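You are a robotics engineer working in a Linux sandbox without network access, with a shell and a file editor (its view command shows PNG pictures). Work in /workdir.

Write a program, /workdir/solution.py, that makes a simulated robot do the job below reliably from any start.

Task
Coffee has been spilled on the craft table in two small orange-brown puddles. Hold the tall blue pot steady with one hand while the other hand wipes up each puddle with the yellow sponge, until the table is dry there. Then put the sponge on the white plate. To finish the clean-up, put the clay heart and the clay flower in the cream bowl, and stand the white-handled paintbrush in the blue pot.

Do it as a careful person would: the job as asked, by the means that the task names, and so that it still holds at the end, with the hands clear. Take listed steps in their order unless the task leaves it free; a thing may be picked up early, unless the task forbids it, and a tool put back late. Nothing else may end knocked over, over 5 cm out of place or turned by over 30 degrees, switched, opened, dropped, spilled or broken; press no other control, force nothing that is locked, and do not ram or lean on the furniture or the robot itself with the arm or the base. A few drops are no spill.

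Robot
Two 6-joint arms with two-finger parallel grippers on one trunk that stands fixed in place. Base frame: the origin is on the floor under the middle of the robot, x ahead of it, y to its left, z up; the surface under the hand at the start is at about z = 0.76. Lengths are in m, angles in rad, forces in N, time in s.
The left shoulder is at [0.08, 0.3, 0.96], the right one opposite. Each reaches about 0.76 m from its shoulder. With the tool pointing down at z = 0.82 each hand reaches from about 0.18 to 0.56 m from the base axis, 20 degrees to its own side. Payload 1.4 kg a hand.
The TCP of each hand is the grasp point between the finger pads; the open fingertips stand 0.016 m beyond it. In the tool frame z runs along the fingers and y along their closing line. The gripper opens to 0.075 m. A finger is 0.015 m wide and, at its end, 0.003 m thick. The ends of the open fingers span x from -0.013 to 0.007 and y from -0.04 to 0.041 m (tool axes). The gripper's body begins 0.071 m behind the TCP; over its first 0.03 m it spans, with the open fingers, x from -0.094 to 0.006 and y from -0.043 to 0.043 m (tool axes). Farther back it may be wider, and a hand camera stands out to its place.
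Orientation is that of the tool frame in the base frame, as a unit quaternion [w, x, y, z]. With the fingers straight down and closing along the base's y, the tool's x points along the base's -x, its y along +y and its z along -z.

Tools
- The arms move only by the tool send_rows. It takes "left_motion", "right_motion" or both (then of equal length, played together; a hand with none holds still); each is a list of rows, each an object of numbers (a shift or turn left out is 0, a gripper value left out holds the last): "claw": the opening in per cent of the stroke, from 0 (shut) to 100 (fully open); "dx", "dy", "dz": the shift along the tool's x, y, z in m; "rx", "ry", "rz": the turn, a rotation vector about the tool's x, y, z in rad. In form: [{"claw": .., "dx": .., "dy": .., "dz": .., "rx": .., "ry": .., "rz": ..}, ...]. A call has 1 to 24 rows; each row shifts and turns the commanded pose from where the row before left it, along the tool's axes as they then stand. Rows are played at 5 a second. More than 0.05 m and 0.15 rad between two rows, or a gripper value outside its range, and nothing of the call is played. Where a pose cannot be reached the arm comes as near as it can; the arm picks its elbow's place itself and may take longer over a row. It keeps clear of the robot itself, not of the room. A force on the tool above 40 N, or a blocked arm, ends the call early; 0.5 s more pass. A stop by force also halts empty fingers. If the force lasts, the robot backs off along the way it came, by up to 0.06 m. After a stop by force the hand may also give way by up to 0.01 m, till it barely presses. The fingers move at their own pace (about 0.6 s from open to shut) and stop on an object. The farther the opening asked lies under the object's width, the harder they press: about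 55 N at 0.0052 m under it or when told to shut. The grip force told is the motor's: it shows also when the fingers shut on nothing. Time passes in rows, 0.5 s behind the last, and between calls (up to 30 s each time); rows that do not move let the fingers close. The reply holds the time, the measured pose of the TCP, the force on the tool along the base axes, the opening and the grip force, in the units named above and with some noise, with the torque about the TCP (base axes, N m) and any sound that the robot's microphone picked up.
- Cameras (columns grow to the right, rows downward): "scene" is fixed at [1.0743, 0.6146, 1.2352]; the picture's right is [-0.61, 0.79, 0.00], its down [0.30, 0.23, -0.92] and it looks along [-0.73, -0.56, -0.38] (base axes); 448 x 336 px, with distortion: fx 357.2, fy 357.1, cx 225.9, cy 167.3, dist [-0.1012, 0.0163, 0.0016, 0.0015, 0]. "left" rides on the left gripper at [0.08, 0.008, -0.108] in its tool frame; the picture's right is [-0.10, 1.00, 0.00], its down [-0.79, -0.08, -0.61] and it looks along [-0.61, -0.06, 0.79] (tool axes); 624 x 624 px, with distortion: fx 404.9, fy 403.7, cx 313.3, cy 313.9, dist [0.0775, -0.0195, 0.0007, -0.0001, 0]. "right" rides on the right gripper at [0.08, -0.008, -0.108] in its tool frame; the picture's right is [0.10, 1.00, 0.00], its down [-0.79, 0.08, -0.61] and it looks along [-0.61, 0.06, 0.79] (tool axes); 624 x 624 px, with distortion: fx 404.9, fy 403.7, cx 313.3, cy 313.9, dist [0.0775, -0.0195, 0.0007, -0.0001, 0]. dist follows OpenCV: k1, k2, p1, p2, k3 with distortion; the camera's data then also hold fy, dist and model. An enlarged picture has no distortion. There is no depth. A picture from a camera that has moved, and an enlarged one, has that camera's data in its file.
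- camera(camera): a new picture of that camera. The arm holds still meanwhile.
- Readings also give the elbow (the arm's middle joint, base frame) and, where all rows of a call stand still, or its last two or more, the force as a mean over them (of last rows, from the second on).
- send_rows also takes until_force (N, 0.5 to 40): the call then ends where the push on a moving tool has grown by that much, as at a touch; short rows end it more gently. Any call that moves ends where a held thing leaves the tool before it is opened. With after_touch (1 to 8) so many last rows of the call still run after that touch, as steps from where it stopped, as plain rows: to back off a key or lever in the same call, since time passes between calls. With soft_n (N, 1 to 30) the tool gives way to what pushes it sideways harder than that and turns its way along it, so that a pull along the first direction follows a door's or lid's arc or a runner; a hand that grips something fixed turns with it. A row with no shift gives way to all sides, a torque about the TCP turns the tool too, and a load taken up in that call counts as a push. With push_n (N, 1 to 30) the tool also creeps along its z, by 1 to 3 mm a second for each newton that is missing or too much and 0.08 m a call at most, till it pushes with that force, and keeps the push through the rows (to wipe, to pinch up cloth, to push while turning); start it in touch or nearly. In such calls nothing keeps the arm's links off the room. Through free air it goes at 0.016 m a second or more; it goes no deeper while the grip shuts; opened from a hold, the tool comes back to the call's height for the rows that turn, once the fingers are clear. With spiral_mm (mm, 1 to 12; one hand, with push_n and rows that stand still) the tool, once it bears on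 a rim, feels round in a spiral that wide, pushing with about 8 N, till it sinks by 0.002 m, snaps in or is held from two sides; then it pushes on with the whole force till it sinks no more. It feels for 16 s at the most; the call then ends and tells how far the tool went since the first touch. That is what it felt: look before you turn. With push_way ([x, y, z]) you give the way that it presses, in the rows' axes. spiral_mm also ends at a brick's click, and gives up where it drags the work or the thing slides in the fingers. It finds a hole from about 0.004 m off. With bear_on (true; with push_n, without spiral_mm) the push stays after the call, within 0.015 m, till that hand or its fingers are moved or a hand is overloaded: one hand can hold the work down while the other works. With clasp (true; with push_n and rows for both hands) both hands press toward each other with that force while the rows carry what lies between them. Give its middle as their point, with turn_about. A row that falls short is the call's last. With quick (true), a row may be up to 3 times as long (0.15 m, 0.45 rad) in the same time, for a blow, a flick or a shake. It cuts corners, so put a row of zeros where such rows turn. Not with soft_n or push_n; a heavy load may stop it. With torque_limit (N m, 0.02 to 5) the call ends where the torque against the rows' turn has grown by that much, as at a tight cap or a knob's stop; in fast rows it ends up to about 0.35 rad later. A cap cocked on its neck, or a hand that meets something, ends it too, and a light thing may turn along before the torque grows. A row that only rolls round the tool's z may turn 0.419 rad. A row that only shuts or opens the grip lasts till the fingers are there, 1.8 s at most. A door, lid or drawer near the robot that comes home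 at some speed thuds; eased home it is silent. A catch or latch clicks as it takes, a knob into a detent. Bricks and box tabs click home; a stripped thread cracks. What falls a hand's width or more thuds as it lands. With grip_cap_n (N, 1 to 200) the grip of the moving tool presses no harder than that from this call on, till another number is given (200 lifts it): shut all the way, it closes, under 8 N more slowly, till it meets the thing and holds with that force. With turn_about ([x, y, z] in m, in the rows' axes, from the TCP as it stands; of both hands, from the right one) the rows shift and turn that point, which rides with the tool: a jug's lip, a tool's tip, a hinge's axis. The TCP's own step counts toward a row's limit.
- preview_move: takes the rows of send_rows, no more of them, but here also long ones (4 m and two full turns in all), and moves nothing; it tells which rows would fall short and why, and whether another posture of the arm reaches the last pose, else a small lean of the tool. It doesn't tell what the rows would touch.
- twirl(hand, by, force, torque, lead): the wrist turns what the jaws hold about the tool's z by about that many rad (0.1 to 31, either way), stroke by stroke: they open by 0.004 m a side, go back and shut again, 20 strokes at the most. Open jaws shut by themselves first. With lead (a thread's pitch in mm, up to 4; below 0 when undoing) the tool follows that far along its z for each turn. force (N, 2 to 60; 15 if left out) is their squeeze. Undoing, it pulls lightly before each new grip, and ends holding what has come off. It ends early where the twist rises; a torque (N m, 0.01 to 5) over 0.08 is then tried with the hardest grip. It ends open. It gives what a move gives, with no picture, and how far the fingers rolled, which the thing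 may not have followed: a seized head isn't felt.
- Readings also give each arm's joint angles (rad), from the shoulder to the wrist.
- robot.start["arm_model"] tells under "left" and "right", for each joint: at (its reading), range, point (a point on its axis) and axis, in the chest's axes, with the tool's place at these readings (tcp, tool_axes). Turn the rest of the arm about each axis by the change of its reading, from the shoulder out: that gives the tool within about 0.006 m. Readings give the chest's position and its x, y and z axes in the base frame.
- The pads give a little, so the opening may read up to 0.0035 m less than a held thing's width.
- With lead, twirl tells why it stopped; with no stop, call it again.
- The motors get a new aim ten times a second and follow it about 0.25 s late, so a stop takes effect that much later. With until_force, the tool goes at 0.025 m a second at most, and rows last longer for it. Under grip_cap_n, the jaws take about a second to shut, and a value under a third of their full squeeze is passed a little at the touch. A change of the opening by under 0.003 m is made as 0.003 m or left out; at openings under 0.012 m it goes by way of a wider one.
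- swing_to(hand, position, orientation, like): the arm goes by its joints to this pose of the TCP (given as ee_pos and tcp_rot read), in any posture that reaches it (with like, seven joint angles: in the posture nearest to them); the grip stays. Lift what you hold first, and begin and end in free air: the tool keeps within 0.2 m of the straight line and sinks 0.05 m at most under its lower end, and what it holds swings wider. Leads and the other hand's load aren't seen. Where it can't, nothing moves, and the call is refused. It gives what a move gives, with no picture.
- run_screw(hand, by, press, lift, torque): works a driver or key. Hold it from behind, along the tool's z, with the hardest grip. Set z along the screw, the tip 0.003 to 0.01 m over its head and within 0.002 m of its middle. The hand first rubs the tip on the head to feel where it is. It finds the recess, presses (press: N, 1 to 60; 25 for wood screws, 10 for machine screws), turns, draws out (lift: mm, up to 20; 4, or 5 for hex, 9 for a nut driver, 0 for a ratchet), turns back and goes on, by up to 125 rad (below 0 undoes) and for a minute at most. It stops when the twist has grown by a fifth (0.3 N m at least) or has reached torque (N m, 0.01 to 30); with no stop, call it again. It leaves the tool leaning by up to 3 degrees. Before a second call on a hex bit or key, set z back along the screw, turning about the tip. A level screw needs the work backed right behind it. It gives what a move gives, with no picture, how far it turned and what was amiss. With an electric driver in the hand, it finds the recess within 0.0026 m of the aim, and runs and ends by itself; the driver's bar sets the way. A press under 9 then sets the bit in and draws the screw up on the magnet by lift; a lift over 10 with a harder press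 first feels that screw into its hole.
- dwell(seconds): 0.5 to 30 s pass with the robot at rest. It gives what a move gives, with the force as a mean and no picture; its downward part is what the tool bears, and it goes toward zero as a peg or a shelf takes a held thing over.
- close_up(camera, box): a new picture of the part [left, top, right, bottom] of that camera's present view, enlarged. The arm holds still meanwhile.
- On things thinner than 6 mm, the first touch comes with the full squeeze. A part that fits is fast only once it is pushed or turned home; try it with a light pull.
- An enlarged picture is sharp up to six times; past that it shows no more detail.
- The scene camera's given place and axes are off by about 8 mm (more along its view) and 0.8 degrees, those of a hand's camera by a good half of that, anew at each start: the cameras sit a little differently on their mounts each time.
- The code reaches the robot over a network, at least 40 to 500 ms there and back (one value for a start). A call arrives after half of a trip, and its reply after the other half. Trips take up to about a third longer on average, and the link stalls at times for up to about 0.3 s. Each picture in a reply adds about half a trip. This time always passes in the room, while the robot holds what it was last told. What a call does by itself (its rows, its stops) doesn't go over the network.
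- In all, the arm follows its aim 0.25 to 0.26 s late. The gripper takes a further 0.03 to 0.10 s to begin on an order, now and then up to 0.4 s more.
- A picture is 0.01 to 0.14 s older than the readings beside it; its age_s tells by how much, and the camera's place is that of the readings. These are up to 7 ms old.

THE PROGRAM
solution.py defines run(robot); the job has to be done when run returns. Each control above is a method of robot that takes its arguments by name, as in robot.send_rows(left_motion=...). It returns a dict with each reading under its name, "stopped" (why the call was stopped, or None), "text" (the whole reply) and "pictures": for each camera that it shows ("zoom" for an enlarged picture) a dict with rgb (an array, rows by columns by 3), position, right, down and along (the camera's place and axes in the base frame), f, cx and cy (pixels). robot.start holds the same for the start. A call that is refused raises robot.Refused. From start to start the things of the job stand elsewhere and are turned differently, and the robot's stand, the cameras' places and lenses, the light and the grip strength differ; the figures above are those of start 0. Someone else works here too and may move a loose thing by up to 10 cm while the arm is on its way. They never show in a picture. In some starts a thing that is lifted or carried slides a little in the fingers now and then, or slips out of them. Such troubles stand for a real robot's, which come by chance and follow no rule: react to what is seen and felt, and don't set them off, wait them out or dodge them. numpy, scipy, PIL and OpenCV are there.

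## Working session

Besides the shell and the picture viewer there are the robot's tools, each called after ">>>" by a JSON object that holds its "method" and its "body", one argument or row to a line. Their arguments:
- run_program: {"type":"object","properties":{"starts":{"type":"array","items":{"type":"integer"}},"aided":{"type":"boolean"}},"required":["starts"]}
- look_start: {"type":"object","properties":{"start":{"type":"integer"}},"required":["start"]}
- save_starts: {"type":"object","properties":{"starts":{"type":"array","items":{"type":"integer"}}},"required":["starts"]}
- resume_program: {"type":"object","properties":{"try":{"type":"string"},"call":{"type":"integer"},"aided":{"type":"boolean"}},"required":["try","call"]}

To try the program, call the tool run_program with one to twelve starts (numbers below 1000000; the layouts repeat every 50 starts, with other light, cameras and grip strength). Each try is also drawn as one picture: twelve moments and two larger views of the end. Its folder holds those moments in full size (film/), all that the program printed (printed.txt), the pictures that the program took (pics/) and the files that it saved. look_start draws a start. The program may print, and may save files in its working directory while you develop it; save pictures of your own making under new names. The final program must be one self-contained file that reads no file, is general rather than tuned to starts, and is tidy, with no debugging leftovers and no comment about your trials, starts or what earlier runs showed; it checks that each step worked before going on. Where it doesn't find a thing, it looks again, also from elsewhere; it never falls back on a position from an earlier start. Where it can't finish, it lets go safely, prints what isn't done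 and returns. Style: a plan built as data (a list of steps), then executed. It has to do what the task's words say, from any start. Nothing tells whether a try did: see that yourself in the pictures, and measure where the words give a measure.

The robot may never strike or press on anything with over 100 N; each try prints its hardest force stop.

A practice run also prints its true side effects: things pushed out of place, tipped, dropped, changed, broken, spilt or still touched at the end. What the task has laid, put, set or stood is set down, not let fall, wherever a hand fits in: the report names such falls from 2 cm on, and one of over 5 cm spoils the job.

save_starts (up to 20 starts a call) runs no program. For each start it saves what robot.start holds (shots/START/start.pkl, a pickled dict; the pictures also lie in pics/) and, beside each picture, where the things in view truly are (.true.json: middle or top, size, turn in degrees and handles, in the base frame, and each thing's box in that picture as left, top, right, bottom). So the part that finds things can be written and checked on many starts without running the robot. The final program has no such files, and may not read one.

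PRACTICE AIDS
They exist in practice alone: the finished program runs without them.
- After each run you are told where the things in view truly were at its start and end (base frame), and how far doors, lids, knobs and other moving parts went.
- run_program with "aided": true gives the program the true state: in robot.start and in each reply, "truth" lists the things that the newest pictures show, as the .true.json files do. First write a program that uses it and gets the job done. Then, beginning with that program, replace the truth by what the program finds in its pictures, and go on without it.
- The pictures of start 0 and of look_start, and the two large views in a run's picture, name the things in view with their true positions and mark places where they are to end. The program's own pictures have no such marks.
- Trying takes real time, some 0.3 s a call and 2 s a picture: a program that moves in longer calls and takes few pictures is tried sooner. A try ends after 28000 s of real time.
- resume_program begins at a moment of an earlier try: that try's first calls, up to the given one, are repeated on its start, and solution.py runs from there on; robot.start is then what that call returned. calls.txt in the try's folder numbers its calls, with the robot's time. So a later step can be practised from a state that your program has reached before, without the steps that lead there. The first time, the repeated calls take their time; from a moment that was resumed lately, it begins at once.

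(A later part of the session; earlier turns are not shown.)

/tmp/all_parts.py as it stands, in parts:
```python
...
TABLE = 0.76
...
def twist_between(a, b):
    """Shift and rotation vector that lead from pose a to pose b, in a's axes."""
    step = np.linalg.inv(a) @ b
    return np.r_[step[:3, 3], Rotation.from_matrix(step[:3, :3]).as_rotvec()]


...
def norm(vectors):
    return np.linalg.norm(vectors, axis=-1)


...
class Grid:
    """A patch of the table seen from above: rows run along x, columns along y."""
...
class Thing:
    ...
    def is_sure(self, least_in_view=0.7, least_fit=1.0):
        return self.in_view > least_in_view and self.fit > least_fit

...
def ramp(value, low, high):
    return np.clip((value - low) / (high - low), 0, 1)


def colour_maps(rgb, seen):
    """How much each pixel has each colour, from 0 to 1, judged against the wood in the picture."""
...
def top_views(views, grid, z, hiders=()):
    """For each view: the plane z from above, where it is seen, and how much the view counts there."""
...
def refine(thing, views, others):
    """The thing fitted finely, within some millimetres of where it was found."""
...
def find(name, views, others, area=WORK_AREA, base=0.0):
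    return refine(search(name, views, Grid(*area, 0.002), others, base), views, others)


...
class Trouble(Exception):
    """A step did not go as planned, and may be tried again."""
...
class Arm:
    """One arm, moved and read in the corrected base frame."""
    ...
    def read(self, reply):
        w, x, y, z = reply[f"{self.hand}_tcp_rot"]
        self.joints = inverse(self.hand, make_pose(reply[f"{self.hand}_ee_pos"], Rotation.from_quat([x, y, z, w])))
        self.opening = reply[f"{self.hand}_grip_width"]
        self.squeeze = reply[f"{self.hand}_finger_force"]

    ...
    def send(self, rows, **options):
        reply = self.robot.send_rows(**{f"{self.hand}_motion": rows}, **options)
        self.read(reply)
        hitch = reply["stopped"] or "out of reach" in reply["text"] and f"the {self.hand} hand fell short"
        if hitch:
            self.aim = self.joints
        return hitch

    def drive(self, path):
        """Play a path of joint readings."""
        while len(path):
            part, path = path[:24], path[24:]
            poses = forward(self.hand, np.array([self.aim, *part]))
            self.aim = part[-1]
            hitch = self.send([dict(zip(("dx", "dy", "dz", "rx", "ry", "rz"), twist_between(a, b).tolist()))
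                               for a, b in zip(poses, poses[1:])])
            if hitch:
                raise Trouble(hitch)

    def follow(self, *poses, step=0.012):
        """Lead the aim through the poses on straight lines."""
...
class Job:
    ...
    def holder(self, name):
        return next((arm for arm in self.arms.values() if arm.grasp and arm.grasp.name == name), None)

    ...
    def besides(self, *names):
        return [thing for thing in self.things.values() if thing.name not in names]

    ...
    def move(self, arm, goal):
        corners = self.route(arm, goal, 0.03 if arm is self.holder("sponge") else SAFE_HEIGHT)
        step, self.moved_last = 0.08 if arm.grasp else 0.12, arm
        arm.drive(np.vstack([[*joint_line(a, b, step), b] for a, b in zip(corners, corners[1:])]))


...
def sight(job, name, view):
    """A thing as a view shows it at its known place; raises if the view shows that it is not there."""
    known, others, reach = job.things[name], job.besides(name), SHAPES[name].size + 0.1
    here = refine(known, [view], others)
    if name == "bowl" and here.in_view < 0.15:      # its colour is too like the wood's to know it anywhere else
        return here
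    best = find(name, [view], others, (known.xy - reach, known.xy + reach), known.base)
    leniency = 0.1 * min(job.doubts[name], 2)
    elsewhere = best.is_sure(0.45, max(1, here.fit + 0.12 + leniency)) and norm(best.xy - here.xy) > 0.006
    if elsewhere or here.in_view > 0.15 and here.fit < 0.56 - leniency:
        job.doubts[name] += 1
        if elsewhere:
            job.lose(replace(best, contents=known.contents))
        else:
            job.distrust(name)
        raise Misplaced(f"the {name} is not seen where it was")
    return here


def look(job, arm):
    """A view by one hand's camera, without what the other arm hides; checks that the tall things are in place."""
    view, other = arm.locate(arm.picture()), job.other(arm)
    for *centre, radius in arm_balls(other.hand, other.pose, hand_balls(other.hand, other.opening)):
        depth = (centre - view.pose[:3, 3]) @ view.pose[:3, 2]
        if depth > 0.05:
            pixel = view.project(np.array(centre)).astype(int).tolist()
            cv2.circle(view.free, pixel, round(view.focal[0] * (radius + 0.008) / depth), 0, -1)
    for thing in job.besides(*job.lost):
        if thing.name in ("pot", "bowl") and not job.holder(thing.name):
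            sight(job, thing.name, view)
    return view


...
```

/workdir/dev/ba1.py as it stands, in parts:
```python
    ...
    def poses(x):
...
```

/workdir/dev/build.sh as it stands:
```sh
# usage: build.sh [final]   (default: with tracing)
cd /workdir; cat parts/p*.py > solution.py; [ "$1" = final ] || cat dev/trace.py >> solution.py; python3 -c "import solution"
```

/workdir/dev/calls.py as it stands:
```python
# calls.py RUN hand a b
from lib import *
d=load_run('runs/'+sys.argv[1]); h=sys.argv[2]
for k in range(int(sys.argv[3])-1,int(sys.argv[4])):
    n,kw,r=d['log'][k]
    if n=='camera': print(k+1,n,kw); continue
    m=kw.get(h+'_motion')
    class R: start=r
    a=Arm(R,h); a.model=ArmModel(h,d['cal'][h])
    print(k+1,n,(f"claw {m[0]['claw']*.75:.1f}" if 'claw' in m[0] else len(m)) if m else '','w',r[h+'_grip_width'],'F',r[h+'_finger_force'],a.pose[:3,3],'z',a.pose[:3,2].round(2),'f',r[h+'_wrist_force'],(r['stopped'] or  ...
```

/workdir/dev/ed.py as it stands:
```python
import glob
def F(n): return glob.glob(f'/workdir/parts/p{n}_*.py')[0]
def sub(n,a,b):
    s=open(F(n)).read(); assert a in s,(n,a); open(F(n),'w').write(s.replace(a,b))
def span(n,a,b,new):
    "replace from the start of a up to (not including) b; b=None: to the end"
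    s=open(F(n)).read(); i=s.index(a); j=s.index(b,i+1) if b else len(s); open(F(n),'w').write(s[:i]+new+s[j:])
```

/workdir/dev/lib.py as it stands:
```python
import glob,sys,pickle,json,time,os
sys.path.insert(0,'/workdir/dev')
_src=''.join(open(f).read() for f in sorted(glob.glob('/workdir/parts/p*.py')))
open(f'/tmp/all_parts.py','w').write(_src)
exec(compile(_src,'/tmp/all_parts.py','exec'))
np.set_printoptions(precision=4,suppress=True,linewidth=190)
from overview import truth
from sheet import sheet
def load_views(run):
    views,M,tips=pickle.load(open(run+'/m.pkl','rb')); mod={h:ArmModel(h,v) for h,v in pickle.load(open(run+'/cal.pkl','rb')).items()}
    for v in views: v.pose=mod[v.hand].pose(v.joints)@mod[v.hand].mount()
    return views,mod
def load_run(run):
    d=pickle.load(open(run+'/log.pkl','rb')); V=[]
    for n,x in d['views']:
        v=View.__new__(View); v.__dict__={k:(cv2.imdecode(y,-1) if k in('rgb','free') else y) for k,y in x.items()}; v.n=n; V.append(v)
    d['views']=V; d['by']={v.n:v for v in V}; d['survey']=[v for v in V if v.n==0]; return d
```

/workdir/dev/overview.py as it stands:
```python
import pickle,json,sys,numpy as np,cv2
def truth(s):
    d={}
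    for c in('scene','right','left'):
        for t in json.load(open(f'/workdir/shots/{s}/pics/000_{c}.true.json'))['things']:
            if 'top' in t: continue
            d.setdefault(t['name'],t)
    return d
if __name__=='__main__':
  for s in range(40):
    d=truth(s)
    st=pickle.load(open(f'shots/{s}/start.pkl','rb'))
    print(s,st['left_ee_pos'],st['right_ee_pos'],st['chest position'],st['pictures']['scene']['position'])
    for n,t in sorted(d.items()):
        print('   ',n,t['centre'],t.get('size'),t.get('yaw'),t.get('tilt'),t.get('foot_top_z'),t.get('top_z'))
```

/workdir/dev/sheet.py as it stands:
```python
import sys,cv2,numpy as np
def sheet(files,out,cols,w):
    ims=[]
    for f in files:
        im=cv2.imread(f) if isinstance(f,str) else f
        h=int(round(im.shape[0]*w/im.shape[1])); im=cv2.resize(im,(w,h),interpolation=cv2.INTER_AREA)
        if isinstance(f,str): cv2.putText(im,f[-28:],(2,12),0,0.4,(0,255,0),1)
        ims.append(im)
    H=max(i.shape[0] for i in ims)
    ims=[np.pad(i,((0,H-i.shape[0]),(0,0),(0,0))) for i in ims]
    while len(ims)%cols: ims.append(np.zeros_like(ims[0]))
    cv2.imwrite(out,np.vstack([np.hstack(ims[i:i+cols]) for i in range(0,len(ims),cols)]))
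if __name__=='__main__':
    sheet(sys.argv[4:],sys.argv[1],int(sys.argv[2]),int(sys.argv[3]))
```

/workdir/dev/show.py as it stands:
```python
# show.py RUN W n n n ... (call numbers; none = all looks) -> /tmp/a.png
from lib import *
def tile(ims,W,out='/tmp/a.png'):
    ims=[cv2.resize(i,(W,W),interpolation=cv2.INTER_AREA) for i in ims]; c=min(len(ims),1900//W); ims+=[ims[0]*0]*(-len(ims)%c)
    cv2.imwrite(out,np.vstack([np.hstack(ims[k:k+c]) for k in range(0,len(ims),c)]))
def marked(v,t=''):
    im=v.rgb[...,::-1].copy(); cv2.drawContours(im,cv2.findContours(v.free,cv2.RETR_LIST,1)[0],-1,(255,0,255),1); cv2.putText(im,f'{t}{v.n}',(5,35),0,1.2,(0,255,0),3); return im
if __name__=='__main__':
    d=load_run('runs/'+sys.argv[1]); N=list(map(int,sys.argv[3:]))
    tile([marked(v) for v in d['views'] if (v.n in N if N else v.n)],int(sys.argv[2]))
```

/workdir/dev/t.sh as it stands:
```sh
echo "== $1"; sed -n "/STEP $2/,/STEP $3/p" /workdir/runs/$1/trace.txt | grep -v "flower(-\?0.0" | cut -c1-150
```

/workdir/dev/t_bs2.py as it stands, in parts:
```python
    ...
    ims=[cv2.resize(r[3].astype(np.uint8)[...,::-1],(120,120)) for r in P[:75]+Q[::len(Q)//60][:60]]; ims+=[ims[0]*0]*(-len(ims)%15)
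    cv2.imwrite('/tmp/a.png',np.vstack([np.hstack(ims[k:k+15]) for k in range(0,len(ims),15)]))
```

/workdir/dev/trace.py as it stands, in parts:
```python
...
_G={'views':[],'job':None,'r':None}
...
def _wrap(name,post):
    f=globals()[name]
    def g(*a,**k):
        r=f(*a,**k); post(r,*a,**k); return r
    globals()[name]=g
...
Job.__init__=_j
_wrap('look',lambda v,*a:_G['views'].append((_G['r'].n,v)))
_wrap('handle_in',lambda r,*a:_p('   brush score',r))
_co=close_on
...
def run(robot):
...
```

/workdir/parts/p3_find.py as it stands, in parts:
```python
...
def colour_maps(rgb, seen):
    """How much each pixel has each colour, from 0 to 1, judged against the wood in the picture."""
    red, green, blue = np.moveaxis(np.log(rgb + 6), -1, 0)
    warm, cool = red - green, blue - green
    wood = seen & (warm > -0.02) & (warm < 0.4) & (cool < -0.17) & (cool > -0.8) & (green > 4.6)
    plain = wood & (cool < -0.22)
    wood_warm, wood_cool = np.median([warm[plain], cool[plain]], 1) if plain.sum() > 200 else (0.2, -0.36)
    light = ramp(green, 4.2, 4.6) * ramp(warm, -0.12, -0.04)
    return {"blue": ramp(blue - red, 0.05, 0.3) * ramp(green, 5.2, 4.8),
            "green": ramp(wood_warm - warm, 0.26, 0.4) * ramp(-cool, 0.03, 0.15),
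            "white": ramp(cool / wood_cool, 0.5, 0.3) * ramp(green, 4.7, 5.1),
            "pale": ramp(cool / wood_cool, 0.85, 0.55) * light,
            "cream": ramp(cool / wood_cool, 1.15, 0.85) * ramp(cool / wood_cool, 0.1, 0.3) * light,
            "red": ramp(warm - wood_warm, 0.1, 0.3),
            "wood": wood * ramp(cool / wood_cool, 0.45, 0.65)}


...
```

```bash
cd /workdir && cat > /tmp/e.py <<'E'
import sys; sys.path.insert(0,'dev')
from ed import *
sub(7,'''    if name == "bowl" and here.in_view < 0.15:      # its colour is too like the wood's to know it anywhere else
        return here
''','')
sub(7,'max(1, here.fit + 0.12 + leniency))','max(1, here.fit + 0.12) + leniency)')
sub(7,'''    for thing in job.besides(*job.lost):
        if thing.name in ("pot", "bowl") and not job.holder(thing.name):
            sight(job, thing.name, view)''','''    for name in ("pot", "bowl"):
        if name in job.things.keys() - job.lost and not job.holder(name) and job.doubts[name] < 2:
            sight(job, name, view)''')
sub(5,'''            self.aim = part[-1]
            hitch = self.send([dict(zip(("dx", "dy", "dz", "rx", "ry", "rz"), twist_between(a, b).tolist()))
                               for a, b in zip(poses, poses[1:])])
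            if hitch:
                raise Trouble(hitch)
''','''            hitch = self.send([dict(zip(("dx", "dy", "dz", "rx", "ry", "rz"), twist_between(a, b).tolist()))
                               for a, b in zip(poses, poses[1:])])
            if hitch:
                raise Trouble(hitch)
            self.aim = part[-1]
''')
sub(6,'0.08 if arm.grasp else 0.12','0.08 if arm.grasp else 0.1')
E
python /tmp/e.py
python - <<'E'
s=open('/workdir/dev/trace.py').read()
s=s.replace("_wrap('look',lambda v,*a:_G['views'].append((_G['r'].n,v)))\n","""_al=Arm.locate
def _l(s,v):
    import sys
    if sys._getframe(1).f_code.co_name=='look': _G['views'].append((_G['r'].n,v))
    return _al(s,v)
Arm.locate=_l
""")
open('/workdir/dev/trace.py','w').write(s)
E
cat > /tmp/q.py <<'E'
import sys; sys.path.insert(0,'dev')
from lib import *
from multiprocessing import Pool
def one(run):
    d=load_run(run); V=d['survey']
    if not V: return None
    T=[t for _,_,rep in d['log'][:28] for t in rep.get('truth') or [] if isinstance(t,dict) and t['name']=='cereal bowl' and 'centre' in t]
    if not T: return None
    b=find('bowl',V,[]); return round(float(b.fit),2),round(float(b.in_view),2),round(float(norm(b.xy-T[0]['centre'][:2])),4),run[5:]
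if __name__=='__main__':
    runs=[r for r in sorted(glob.glob('runs/0*')) if r[5:8]>='014' and os.path.exists(r+'/log.pkl')]
    with Pool(2) as p: R=[r for r in p.map(one,runs) if r]
    print(len(R),sorted(R)[:6],sorted(R,key=lambda r:r[2])[-3:])
E
export OMP_NUM_THREADS=1 OPENBLAS_NUM_THREADS=1; timeout 550 python /tmp/q.py; sh dev/t.sh 033_start166 hold wipe;  sh dev/t.sh 033_start116 "put the clay fl" stand | head -40
```

```text
123 [(0.61, 1.0, 0.0016, '032_start230'), (0.89, 1.0, 0.0048, '015_start54'), (0.9, 1.0, 0.0042, '014_start54'), (1.12, 1.0, 0.0026, '020_start51'), (1.13, 1.0, 0.0031, '029_start169'), (1.14, 1.0, 0.0048, '020_start79')] [(1.37, 1.0, 0.0084, '028_start155'), (1.32, 1.0, 0.0086, '021_start105'), (1.3, 1.0, 0.0095, '019_start27')]
== 033_start166
[39] STEP hold the pot steady
[40] grasp pot right w5 tilt30 c0.1 [-0.012 -0.031]
[43]    see pot(0.587,-0.098,0) s1.08 v1.00
[44]    TRUTH moved pot [ 0.586 -0.099  0.808] [ 0.571 -0.04   0.808] 164.0 0
hold the pot steady: the pot is not seen where it was
[50]    see pot(0.573,-0.038,0) s1.03 v1.00
[57]      slide miss [1.  0.4 0.8]
[58]      slide miss [ 1.8 -0.2  3.4]
[60]      slide miss [-0.2  0.5 -1.5]
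hold the pot steady: no hold on the pot leaves room to wipe
[64]    see sponge(0.502,0.183,-0) s0.87 v1.00
[65] REARRANGE sponge
[65] grasp pot right w5 tilt30 c0.1 [-0.003 -0.033]
[67]    see pot(0.574,-0.039,0) s0.99 v1.00
[70]    see pot(0.573,-0.044,0) s0.99 v0.88
[75]    held w6.2 F46.0
[76]      slide miss [ 0.  -0.1 -2.8]
[77]    TRUTH moved pot [ 0.574 -0.039  0.809] [ 0.566 -0.1    0.81 ] 160.0 4
[77]      slide miss [-3.   5.4 -2.2]
[78]    TRUTH moved pot [ 0.566 -0.1    0.81 ] [ 0.568 -0.107  0.81 ] 159.0 4
[78]      slide miss [-1.2 -1.  -1.4]
[79]      slide miss [-1.5 -0.9  2.6]
[83]    see pot(0.569,-0.108,0) s1.10 v1.00
[85] grasp sponge left w60 tilt45 c0.3 [-0.004  0.   ]
[87]    see sponge(0.506,0.183,-0) s0.83 v1.00
[87]    see sponge(0.506,0.178,1) s0.83 v1.00
[90]    see sponge(0.509,0.186,2) s0.51 v0.45
[90]    see sponge(0.479,0.193,89) s0.49 v0.75
[93]    held w49.7 F5.1
[94]    inhand sponge [ 6. -3. -2.] tilt None 0 w 0.0465 at [0.465 0.181 0.849]
[94] grasp pot right w5 tilt25 c0.1 [-0.012 -0.031]
[96]    see pot(0.570,-0.104,0) s1.09 v1.00
[99]    see pot(0.575,-0.107,0) s1.07 v0.80
[104]    held w7.3 F17.3
[104] STEP wipe the puddles dry
== 033_start116
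[129] STEP put the clay flower in the bowl
[131] REARRANGE flower
[131] grasp pot right w5 tilt30 c0.1 [-0.026  0.021]
[134]    see pot(0.587,-0.093,0) s1.06 v1.00
[137]    see pot(0.584,-0.097,0) s0.99 v0.90
[142]    held w5.9 F54.5
[143]      slide miss [ 0.1 -0.2 -2.7]
[144]    TRUTH moved pot [ 0.586 -0.095  0.809] [ 0.568 -0.087  0.81 ] 172.0 5
[144]      slide miss [ 8.2 -2.1 -3.2]
[145]    TRUTH moved pot [ 0.568 -0.087  0.81 ] [ 0.561 -0.085  0.81 ] 172.0 4
[145]      slide miss [ 2.3  0.1 -2.2]
[146]      slide miss [-1.4  0.7 -2.5]
[147]      slide miss [-1.5  0.4  1.6]
[151]    see pot(0.560,-0.082,0) s1.09 v1.00
[152] grasp flower right w57 tilt35 c2.4 [0.02 0.02]
[156]    see flower(0.677,-0.130,-178) s0.68 v1.00
[161]    see flower(0.677,-0.130,-175) s0.61 v0.98
put the clay flower in the bowl: the fingers did not get round the flower
[165]    see pot(0.560,-0.081,0) s1.09 v1.00
[167]    see flower(0.678,-0.132,-179) s0.72 v1.00
[169]    see brush(0.445,-0.202,-87) s0.87 v1.00
[170] grasp flower right w57 tilt35 c2.4 [0.02 0.02]
[173]    see flower(0.676,-0.131,-179) s0.67 v1.00
[176]    see flower(0.674,-0.132,-176) s0.60 v0.99
[181]    held w58.4 F60.4
[182]    inhand flower [-4.  1.  3.] tilt 2 1 w 0.0584 at [ 0.65  -0.151  0.848]
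[184]    see bowl(0.629,-0.414,0) s0.89 v0.57
[186]    see bowl(0.628,-0.413,0) s0.63 v0.56
[188]    see bowl(0.628,-0.413,0) s0.75 v0.52
[189]      slide miss [ 1.4 -0.3  0.9]
[190]    inhand flower [-8. -1.  1.] tilt 8 8 w 0.0584 at [ 0.642 -0.413  0.802]
[190]      slide miss [ 3.  -0.6  2.8]
[191]      slide miss [ 1.8 -0.7  4.6]
[193]      slide miss [-1.2  0.4 -0.9]
[197]    see bowl(0.628,-0.413,0) s0.84 v0.80
[197]    see bowl(0.656,-0.392,0) s0.46 v0.90
[197]    see flower(0.635,-0.412,133) s0.58 v0.99
[197] STEP stand the paintbrush in the pot
```

```bash
cd /workdir && grep "see bowl" runs/032_start230/trace.txt runs/015_start54/trace.txt | head -20; cat > /tmp/q.py <<'E'
import sys; sys.path.insert(0,'dev')
from lib import *
rows=[]
for run in('032_start230','015_start54','020_start51','029_start169'):
    d=load_run('runs/'+run); V=d['views']
    b=find('bowl',d['survey'],[]); g=Grid(b.xy-.1,b.xy+.0995,.001); ims=[]; ms=[]
    for v in V:
        t=refine(b,[v],[])
        if t.in_view>.5:
            flat,seen,_=next(top_views([v],g,TABLE+.067)); im=flat[...,::-1].astype(np.uint8).copy(); cv2.putText(im,f'{v.n} {t.fit:.2f}',(5,20),0,.7,(255,0,0),2)
            ims.append(np.vstack([im,np.dstack([colour_maps(flat,seen)['cream']*255]*3).astype(np.uint8)]))
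    ims=ims[:9]; ims+=[ims[0]*0]*(9-len(ims)); rows.append(np.hstack(ims))
cv2.imwrite('/tmp/a.png',np.vstack(rows))
E
python /tmp/q.py
```

```text
runs/032_start230/trace.txt:[28]    see bowl(0.518,-0.474,0) s0.60 v1.00
runs/032_start230/trace.txt:[30]    see bowl(0.515,-0.474,0) s0.74 v1.00
runs/032_start230/trace.txt:[115]    see bowl(0.516,-0.475,0) s0.88 v0.66
runs/032_start230/trace.txt:[117]    see bowl(0.516,-0.475,0) s0.88 v0.64
runs/032_start230/trace.txt:[119]    see bowl(0.516,-0.474,0) s0.85 v0.63
runs/032_start230/trace.txt:[154]    see bowl(0.515,-0.474,0) s0.70 v0.60
runs/032_start230/trace.txt:[156]    see bowl(0.517,-0.474,0) s0.58 v0.52
runs/032_start230/trace.txt:[158]    see bowl(0.518,-0.474,0) s0.68 v0.53
runs/015_start54/trace.txt:[28]    see bowl(0.483,-0.369,0) s0.69 v1.00
runs/015_start54/trace.txt:[112]    see bowl(0.486,-0.364,0) s0.92 v0.76
runs/015_start54/trace.txt:[114]    see bowl(0.487,-0.362,0) s0.60 v0.68
runs/015_start54/trace.txt:[116]    see bowl(0.488,-0.361,0) s0.86 v0.31
runs/015_start54/trace.txt:[116]    see bowl(0.474,-0.393,0) s0.74 v0.40
runs/015_start54/trace.txt:[140]    see bowl(0.488,-0.370,0) s0.77 v0.63
runs/015_start54/trace.txt:[142]    see bowl(0.488,-0.371,0) s0.68 v0.54
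runs/015_start54/trace.txt:[144]    see bowl(0.488,-0.370,0) s0.68 v0.55
```

View /tmp/a.png

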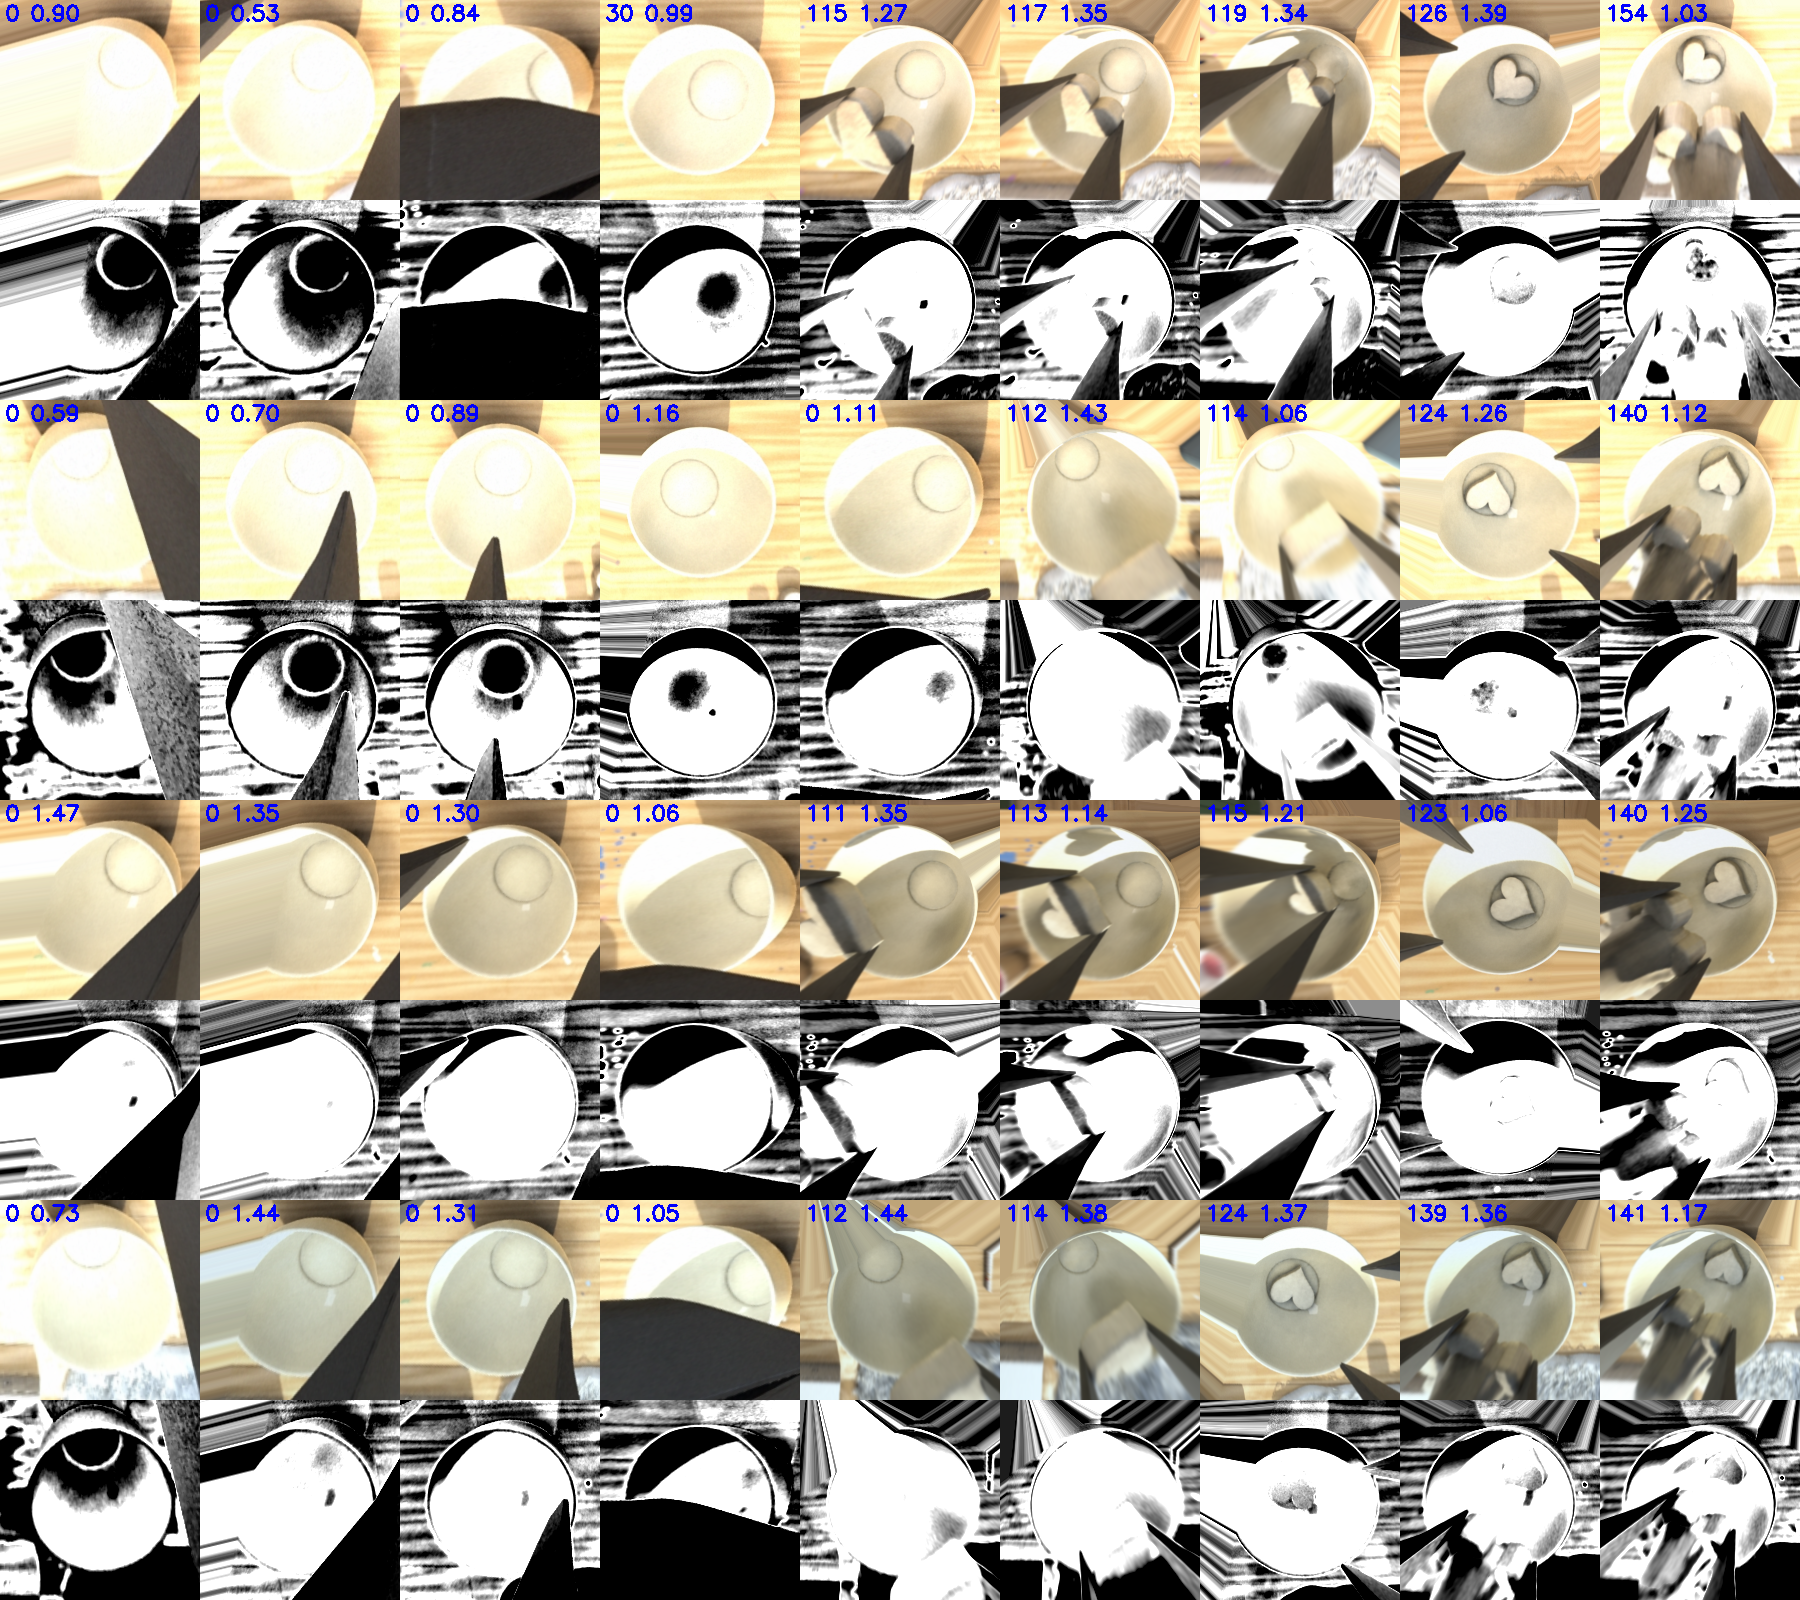

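```bash
cd /workdir && cat > dev/t_bowl.py <<'E'
import sys; sys.path.insert(0,'dev')
import lib
from lib import *
from multiprocessing import Pool
_cm=lib.colour_maps; MODE=[0]
def cm(rgb,seen):
    m=_cm(rgb,seen)
    red, green, blue = np.moveaxis(np.log(rgb + 6), -1, 0)
    warm, cool = red - green, blue - green
    wood = seen & (warm > -0.02) & (warm < 0.4) & (cool < -0.17) & (cool > -0.8) & (green > 4.6)
    plain = wood & (cool < -0.22)
    ww, wc = np.median([warm[plain], cool[plain]], 1) if plain.sum() > 200 else (0.2, -0.36)
    light = ramp(green, 4.2, 4.6) * ramp(warm, -0.12, -0.04)
    c=ramp(cool / wc, 1.15, 0.85)*light
    if MODE[0]==1: c=c*np.maximum(ramp(cool/wc,.1,.3),ramp(green,5.35,5.45))
    if MODE[0]==2: c=c*np.maximum(ramp(cool/wc,.1,.3),ramp(green,5.42,5.5))
    m['cream']=c; return m
lib.colour_maps=cm
def one(run):
    d=load_run(run); out=[]; cur={}; T={}
    for n,(name,kw,rep) in enumerate(d['log'],1):
        for t in rep.get('truth') or []:
            if isinstance(t,dict) and 'centre' in t: cur[t['name']]=np.array(t['centre'][:2])
        T[n]=dict(cur)
    if 'cereal bowl' not in T.get(28,{}) or run.endswith('014_start81'): return []
    for m in range(3):
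        MODE[0]=m
        b=find('bowl',d['survey'],[]); out.append((m,'survey',round(float(b.fit),2),round(float(norm(b.xy-T[28]['cereal bowl'])),3),run[5:]))
        for v in d['views']:
            t=Thing('bowl',T[v.n or 28]['cereal bowl'],0.); o=[Thing('pot',T[v.n or 28]['brush pot'],0.)]
            here=refine(t,[v],o)
            if here.in_view>.15: out.append((m,'here',round(float(here.fit),2),round(float(here.in_view),2),run[5:],v.n))
            if here.in_view<.4 and v.n:
                b=find('bowl',[v],o,(t.xy-.174,t.xy+.174))
                if b.in_view>.45 and norm(b.xy-t.xy)>.03: out.append((m,'false',-round(float(b.fit),2),round(float(b.in_view),2),run[5:],v.n))
    return out
if __name__=='__main__':
    runs=[r for r in sorted(glob.glob('runs/0*')) if (r[5:8]>='027' or r.endswith(('t54','t51'))) and os.path.exists(r+'/log.pkl')]
    with Pool(2) as p: R=sum(p.map(one,runs),[])
    for k in('survey','here','false'):
        for m in range(3):
            r=sorted(x[2:] for x in R if x[:2]==(m,k)); print(k,m,len(r),np.percentile([x[0] for x in r],[1,5,50]).round(2),r[:4])
E
export OMP_NUM_THREADS=1 OPENBLAS_NUM_THREADS=1; time timeout 570 python dev/t_bowl.py
```

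```text
survey 0 65 [0.   1.07 1.33] [(0.0, 0.521, '030_start168'), (0.0, 0.521, '031_start168'), (0.93, 0.002, '032_start230'), (1.07, 0.005, '015_start54')]
survey 1 65 [0.   1.07 1.34] [(0.0, 0.521, '030_start168'), (0.0, 0.521, '031_start168'), (0.93, 0.002, '032_start230'), (1.07, 0.005, '015_start54')]
survey 2 65 [0.   1.07 1.34] [(0.0, 0.521, '030_start168'), (0.0, 0.521, '031_start168'), (0.93, 0.002, '032_start230'), (1.07, 0.005, '015_start54')]
here 0 1040 [0.84 1.05 1.38] [(0.56, 0.15, '032_start216', 0), (0.63, 0.16, '033_start216', 0), (0.64, 0.19, '033_start116', 0), (0.66, 0.16, '029_start178', 104)]
here 1 1041 [0.91 1.08 1.4 ] [(0.62, 0.24, '033_start213', 211), (0.68, 0.15, '032_start216', 0), (0.72, 0.16, '015_start54', 0), (0.73, 0.15, '014_start54', 0)]
here 2 1041 [0.91 1.08 1.4 ] [(0.6, 0.24, '033_start213', 211), (0.68, 0.15, '032_start216', 0), (0.72, 0.16, '015_start54', 0), (0.73, 0.15, '014_start54', 0)]
false 0 464 [-1.19 -1.02 -0.63] [(-1.35, 0.47, '029_start175', 46), (-1.22, 0.49, '032_start189', 46), (-1.21, 0.47, '029_start182', 140), (-1.21, 0.56, '029_start183', 101)]
false 1 434 [-0.91 -0.82 -0.51] [(-1.1, 0.47, '033_start166', 83), (-1.05, 0.53, '033_start206', 164), (-0.93, 0.63, '028_start161', 99), (-0.91, 0.48, '029_start182', 61)]
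false 2 428 [-0.91 -0.82 -0.51] [(-1.09, 0.47, '033_start166', 83), (-1.04, 0.53, '033_start206', 164), (-0.92, 0.63, '028_start161', 99), (-0.91, 0.48, '029_start182', 61)]
real	4m54.739s
user	8m41.515s
sys	0m13.069s
```

```bash
cd /workdir && cat > /tmp/e.py <<'E'
import sys; sys.path.insert(0,'dev')
from ed import *
sub(3,'ramp(cool / wood_cool, 1.15, 0.85) * ramp(cool / wood_cool, 0.1, 0.3) * light,','ramp(cool / wood_cool, 1.15, 0.85) * light * (1 - grey),')
sub(3,'''    return {"blue"''','''    grey = np.minimum(ramp(cool / wood_cool, 0.3, 0.1), ramp(green, 5.45, 5.35))
    return {"blue"''')
sub(7,'''    elsewhere = best.is_sure(0.45, max(1, here.fit + 0.12) + leniency) and norm(best.xy - here.xy) > 0.006
''','''    elsewhere = best.is_sure(0.45, max(1, here.fit + 0.12) + leniency) and 0.006 < norm(best.xy - here.xy) < 0.125
''')
E
python /tmp/e.py; sh dev/build.sh; python dev/calls.py 033_start116 right 156 164;  python dev/calls.py 033_start116 right 173 182; grep -n "grasp brush\|did not" runs/032_start228/trace.txt runs/029_start178/trace.txt;  grep -n -B4 "did not" runs/032_start184/trace.txt runs/032_start187/trace.txt
```

```text
156 camera {'camera': 'right'}
157 send_rows 6 w 0.0749 F 0.0 [ 0.6613 -0.1509  0.8091] z [ 0.43  0.39 -0.81] f [-7.8, -1.7, 1.2]  []
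158 send_rows 1 w 0.0749 F 0.0 [ 0.6563 -0.1515  0.7988] z [ 0.42  0.38 -0.82] f [0.8, -0.3, 1.1]  []
159 send_rows 1 w 0.0749 F 0.1 [ 0.656  -0.1511  0.7978] z [ 0.42  0.38 -0.82] f [13.9, 1.9, -1.5]  []
160 send_rows 1 w 0.0749 F 0.0 [ 0.6564 -0.1509  0.8015] z [ 0.42  0.38 -0.82] f [10.2, 1.2, -0.5]  []
161 camera {'camera': 'right'}
162 send_rows 3 w 0.0749 F 0.0 [ 0.6617 -0.1486  0.7946] z [ 0.45  0.38 -0.81] f [3.4, 0.1, 1.8]  []
163 send_rows 9 w 0.0749 F 0.1 [ 0.6337 -0.1736  0.8552] z [ 0.42  0.38 -0.82] f [9.0, 1.4, 0.3]  []
164 send_rows 18 w 0.0749 F 0.0 [ 0.4806 -0.0763  0.999 ] z [ 0.47 -0.03 -0.88] f [4.7, 3.4, 0.9]  []
173 camera {'camera': 'right'}
174 send_rows 6 w 0.0749 F 0.1 [ 0.6574 -0.1508  0.8085] z [ 0.44  0.38 -0.81] f [-9.9, -2.3, 0.9]  []
175 send_rows 1 w 0.0749 F 0.2 [ 0.6568 -0.1506  0.8036] z [ 0.43  0.38 -0.82] f [-8.5, -1.7, 0.5]  []
176 camera {'camera': 'right'}
177 send_rows 4 w 0.0749 F 0.1 [ 0.6583 -0.1512  0.784 ] z [ 0.44  0.38 -0.82] f [-5.1, -1.0, 3.1]  []
178 send_rows 1 w 0.0749 F 0.0 [ 0.6561 -0.1511  0.7761] z [ 0.43  0.38 -0.82] f [0.5, -0.6, 1.6]  []
179 send_rows 1 w 0.0749 F 0.1 [ 0.6563 -0.1508  0.7756] z [ 0.43  0.38 -0.82] f [0.9, -0.3, 0.9]  []
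180 send_rows 1 w 0.0749 F 0.1 [ 0.657  -0.1514  0.7769] z [ 0.43  0.38 -0.82] f [12.0, 2.0, -0.7]  []
181 send_rows claw 0.0 w 0.0584 F 60.4 [ 0.6565 -0.1507  0.7758] z [ 0.43  0.38 -0.82] f [1.8, 0.5, -0.6]  []
182 send_rows 10 w 0.0584 F 59.8 [ 0.6268 -0.1746  0.8497] z [ 0.42  0.37 -0.83] f [13.6, 2.8, -1.8]  []
runs/032_start228/trace.txt:91:[175] grasp brush right w7 tilt10 c0.1 [0.017 0.   ]
runs/032_start228/trace.txt:94:stand the paintbrush in the pot: the fingers did not get round the brush
runs/032_start228/trace.txt:98:[193] grasp brush right w7 tilt10 c0.1 [0.017 0.   ]
runs/029_start178/trace.txt:91:[170] grasp brush right w7 tilt10 c0.1 [0.017 0.   ]
runs/029_start178/trace.txt:94:stand the paintbrush in the pot: the fingers did not get round the brush
runs/029_start178/trace.txt:98:[185] grasp brush right w7 tilt15 c0.1 [0.016 0.   ]
runs/032_start184/trace.txt-49-[105] STEP put the clay heart in the bowl
runs/032_start184/trace.txt-50-[106] grasp heart right w53 tilt20 c2.2 [ 0.012 -0.002]
runs/032_start184/trace.txt-51-[109]    see heart(0.586,-0.226,179) s0.94 v1.00
runs/032_start184/trace.txt-52-[114]    see heart(0.587,-0.228,179) s0.92 v1.00
runs/032_start184/trace.txt:53:put the clay heart in the bowl: the fingers did not get round the heart
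--
runs/032_start187/trace.txt-59-[126] STEP put the clay flower in the bowl
runs/032_start187/trace.txt-60-[127] grasp flower right w51 tilt40 c2.1 [-0.008  0.015]
runs/032_start187/trace.txt-61-[130]    see flower(0.615,-0.085,-87) s0.72 v0.98
runs/032_start187/trace.txt-62-[135]    see flower(0.615,-0.085,-88) s0.50 v1.00
runs/032_start187/trace.txt:63:put the clay flower in the bowl: the fingers did not get round the flower
```

```bash
cd /workdir && python dev/calls.py 032_start228 right 177 188; python dev/calls.py 029_start178 right 172 181; python dev/calls.py 032_start184 right 110 117; python dev/calls.py 032_start187 right 131 138;  sh dev/t.sh 033_start207 hold wipe
```

```text
177 send_rows 15 w 0.033 F 0.0 [ 0.4021 -0.2897  0.8655] z [ 0.07  0.16 -0.99] f [-1.0, -1.6, 1.3]  []
178 camera {'camera': 'right'}
179 send_rows 6 w 0.033 F 0.0 [ 0.413  -0.266   0.8093] z [ 0.07  0.16 -0.98] f [-1.7, -1.2, 1.8]  []
180 send_rows 1 w 0.033 F 0.1 [ 0.4101 -0.2667  0.8035] z [ 0.06  0.16 -0.98] f [-2.8, 0.1, 1.6]  []
181 camera {'camera': 'right'}
182 send_rows 4 w 0.0326 F 0.1 [ 0.4151 -0.2648  0.7901] z [ 0.08  0.17 -0.98] f [-8.6, -2.7, 9.3]  []
183 send_rows 2 w 0.0326 F 0.1 [ 0.4192 -0.2634  0.7879] z [ 0.1   0.18 -0.98] f [-3.3, -3.1, 10.7]  []
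184 send_rows 2 w 0.0326 F 0.0 [ 0.4193 -0.2634  0.7878] z [ 0.1   0.18 -0.98] f [-2.6, -2.3, 12.5]  []
185 send_rows 2 w 0.0326 F 0.0 [ 0.419  -0.2637  0.7877] z [ 0.1   0.18 -0.98] f [-4.1, -1.8, 10.7]  []
186 send_rows 12 w 0.033 F 0.2 [ 0.4003 -0.2832  0.8566] z [ 0.04  0.16 -0.99] f [0.1, 0.7, -3.2]  []
187 send_rows 10 w 0.033 F 0.0 [ 0.4731 -0.1726  0.9636] z [ 0.24  0.08 -0.97] f [-2.9, -1.9, -1.7]  []
188 camera {'camera': 'right'}
172 send_rows 15 w 0.0328 F 0.0 [ 0.4003 -0.2901  0.8636] z [ 0.06  0.16 -0.98] f [0.2, -0.1, 0.4]  []
173 camera {'camera': 'right'}
174 send_rows 6 w 0.0328 F 0.0 [ 0.4117 -0.2665  0.8088] z [ 0.07  0.17 -0.98] f [1.7, -1.3, 1.8]  []
175 send_rows 1 w 0.0328 F 0.0 [ 0.4093 -0.2655  0.8029] z [ 0.06  0.17 -0.98] f [-4.0, -2.2, 1.5]  []
176 camera {'camera': 'right'}
177 send_rows 4 w 0.0326 F 0.0 [ 0.4168 -0.2641  0.7911] z [ 0.08  0.17 -0.98] f [-3.9, -1.7, 8.4]  []
178 send_rows 10 w 0.0328 F 0.0 [ 0.3985 -0.2844  0.8559] z [ 0.04  0.16 -0.99] f [0.6, 0.5, -1.6]  []
179 send_rows 10 w 0.0328 F 0.1 [ 0.4697 -0.1719  0.9648] z [ 0.24  0.08 -0.97] f [-3.3, -1.6, -1.1]  []
180 camera {'camera': 'right'}
181 send_rows 14 w 0.0328 F 0.0 [ 0.4527 -0.448   1.0345] z [ 0.44 -0.14 -0.88] f [3.7, -0.6, 1.8]  []
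110 send_rows 6 w 0.075 F 0.2 [ 0.5716 -0.2218  0.8079] z [ 0.29 -0.18 -0.94] f [-2.8, 0.6, -0.4]  []
111 send_rows 1 w 0.075 F 0.0 [ 0.5773 -0.2234  0.8064] z [ 0.3  -0.18 -0.94] f [-8.3, -1.7, 0.4]  []
112 send_rows 1 w 0.075 F 0.1 [ 0.5747 -0.2241  0.8018] z [ 0.29 -0.18 -0.94] f [3.8, 0.8, 0.5]  []
113 send_rows 1 w 0.075 F 0.1 [ 0.5744 -0.2243  0.8021] z [ 0.29 -0.17 -0.94] f [5.1, 1.7, -2.1]  []
114 camera {'camera': 'right'}
115 send_rows 3 w 0.075 F 0.1 [ 0.5762 -0.2225  0.7925] z [ 0.31 -0.17 -0.94] f [1.1, 0.0, 2.0]  []
116 send_rows 10 w 0.075 F 0.1 [ 0.5529 -0.21    0.8592] z [ 0.29 -0.17 -0.94] f [6.8, 0.5, -0.2]  []
117 send_rows 17 w 0.075 F 0.0 [ 0.3805 -0.2947  1.0598] z [ 0.21  0.12 -0.97] f [2.8, 0.1, 0.2]  []
131 send_rows 6 w 0.0749 F 0.1 [ 0.6261 -0.077   0.806 ] z [ 0.61  0.2  -0.77] f [-8.5, -3.0, 1.3]  []
132 send_rows 1 w 0.0749 F 0.1 [ 0.6328 -0.0748  0.8046] z [ 0.62  0.2  -0.76] f [-8.7, -4.2, 1.1]  []
133 send_rows 1 w 0.0749 F 0.0 [ 0.6302 -0.0764  0.8001] z [ 0.61  0.19 -0.77] f [3.6, 1.1, 0.4]  []
134 send_rows 1 w 0.0749 F 0.0 [ 0.6276 -0.0762  0.7971] z [ 0.61  0.19 -0.77] f [-4.3, -3.1, -0.9]  []
135 camera {'camera': 'right'}
136 send_rows 3 w 0.0749 F 0.0 [ 0.6328 -0.0749  0.7925] z [ 0.62  0.2  -0.76] f [-1.0, -0.4, 1.5]  []
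137 send_rows 9 w 0.0749 F 0.0 [ 0.5972 -0.088   0.8533] z [ 0.61  0.2  -0.77] f [6.1, 2.4, -0.7]  []
138 send_rows 20 w 0.0749 F 0.2 [ 0.4813 -0.0569  0.9556] z [ 0.21  0.11 -0.97] f [-2.3, -2.6, -2.5]  []
== 033_start207
[39] STEP hold the pot steady
[40] grasp pot right w5 tilt-10 c0.0 [-0.035  0.002]
[43]    see pot(0.426,-0.119,0) s1.10 v0.75
[46]    see pot(0.424,-0.122,0) s1.09 v0.62
hold the pot steady: the fingers did not get round the pot
[53]    see pot(0.425,-0.125,0) s1.10 v1.00
[55]    see flower(0.625,-0.036,53) s0.71 v1.00
[57]    see brush(0.531,-0.144,107) s0.89 v1.00
[57] grasp pot right w5 tilt10 c0.0 [ 0.011 -0.032]
[59]    see pot(0.424,-0.120,0) s1.05 v0.94
[59]    see pot(0.424,-0.115,0) s1.07 v0.93
[60]    TRUTH moved pot [ 0.425 -0.119  0.808] [ 0.4   -0.178  0.808] -145.0 0
hold the pot steady: the pot is not seen where it was
[67]    see pot(0.404,-0.180,0) s1.11 v1.00
[67] grasp pot right w5 tilt5 c0.0 [-0.016 -0.03 ]
[69]    see pot(0.401,-0.179,0) s1.10 v0.89
[72]    see pot(0.403,-0.180,0) s1.13 v0.69
[74]    held w7.7 F25.0
[74] STEP wipe the puddles dry
```

```bash
cd /workdir && python dev/calls.py 032_start228 right 196 205; sh dev/t.sh 032_start228 stand take | head -18; python dev/calls.py 033_start207 right 44 52; python dev/show.py 032_start228 620 178 181 190 199 198 200
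```

```text
196 send_rows 6 w 0.033 F 0.2 [ 0.413  -0.2658  0.8093] z [ 0.07  0.16 -0.98] f [-4.1, -1.4, 2.2]  []
197 send_rows 1 w 0.033 F 0.0 [ 0.4089 -0.2653  0.8034] z [ 0.06  0.16 -0.98] f [0.4, -0.7, 1.6]  []
198 camera {'camera': 'right'}
199 send_rows 4 w 0.033 F 0.0 [ 0.4114 -0.2652  0.782 ] z [ 0.06  0.16 -0.98] f [0.1, 0.3, 3.6]  []
200 send_rows 1 w 0.033 F 0.5 [ 0.4115 -0.2652  0.7819] z [ 0.06  0.16 -0.98] f [4.9, -0.3, 6.5]  []
201 send_rows 1 w 0.033 F 0.1 [ 0.4113 -0.2651  0.7817] z [ 0.07  0.16 -0.98] f [3.7, 0.2, 8.1]  []
202 send_rows 1 w 0.033 F 0.3 [ 0.4113 -0.2654  0.7815] z [ 0.07  0.16 -0.98] f [2.4, 0.5, 9.9]  []
203 send_rows claw 0.0 w 0.0061 F 53.3 [ 0.4074 -0.2645  0.7812] z [ 0.05  0.16 -0.99] f [1.5, 0.7, 9.7]  []
204 send_rows 11 w 0.0061 F 53.5 [ 0.3988 -0.2827  0.8564] z [ 0.05  0.16 -0.99] f [-0.5, -1.1, -2.3]  []
205 send_rows 24 w 0.0061 F 53.5 [ 0.5081 -0.1987  0.9891] z [ 0.57  0.68 -0.45] f [4.9, 1.1, 2.1]  []
== 032_start228
[174] STEP stand the paintbrush in the pot
[175] grasp brush right w7 tilt10 c0.1 [0.017 0.   ]
[178]    see brush(0.404,-0.282,70) s1.01 v0.84
[181]    see brush(0.405,-0.280,70) s1.02 v0.78
stand the paintbrush in the pot: the fingers did not get round the brush
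[188]    see pot(0.508,-0.176,0) s1.10 v1.00
[190]    see bowl(0.569,-0.458,0) s0.90 v1.00
[192]    see brush(0.404,-0.285,70) s0.92 v1.00
[193] grasp brush right w7 tilt10 c0.1 [0.017 0.   ]
[195]    see brush(0.404,-0.282,69) s1.01 v0.84
[198]    see brush(0.405,-0.281,69) s1.02 v0.77
[203]    held w6.1 F53.3
[204]    inhand brush [ 5. -0.  3.] tilt 1 1 w 0.0061 at [ 0.391 -0.303  0.837]
[205]    inhand brush [10.  1.  0.] tilt 53 53 w 0.0061 at [ 0.505 -0.199  0.957]
[209]    rod 0.88 -1 0.88
[209]    see pot(0.511,-0.182,0) s1.05 v0.97
[211]    see pot(0.509,-0.177,0) s0.98 v0.97
44 send_rows 5 w 0.031 F 0.1 [ 0.3935 -0.1166  0.8784] z [-0.01  0.17 -0.98] f [0.0, 0.7, 3.3]  []
45 send_rows 1 w 0.031 F 0.0 [ 0.3909 -0.1176  0.8743] z [-0.02  0.17 -0.98] f [-0.8, 1.2, 1.5]  []
46 camera {'camera': 'right'}
47 send_rows 4 w 0.031 F 0.0 [ 0.3906 -0.1174  0.8483] z [-0.03  0.17 -0.98] f [-0.3, 0.4, 0.6]  []
48 send_rows claw 0.0 w 0.0137 F 16.5 [ 0.3932 -0.1171  0.8486] z [-0.02  0.18 -0.98] f [0.5, 0.0, 1.9]  []
49 send_rows claw 31.0 w 0.0307 F 0.1 [ 0.3924 -0.1175  0.8479] z [-0.02  0.18 -0.98] f [-0.8, 0.2, 2.0]  []
50 dwell  w 0.0307 F 0.0 [ 0.3924 -0.1175  0.8479] z [-0.02  0.18 -0.98] f [-0.7, 1.4, 1.0]  []
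51 send_rows 9 w 0.0307 F 0.1 [ 0.3861 -0.1091  0.9215] z [-0.04  0.17 -0.98] f [-0.6, -1.8, -2.9]  []
52 send_rows 6 w 0.0307 F 0.1 [ 0.3827 -0.1367  1.0149] z [ 0.21  0.11 -0.97] f [0.8, 0.6, -0.7]  []
```

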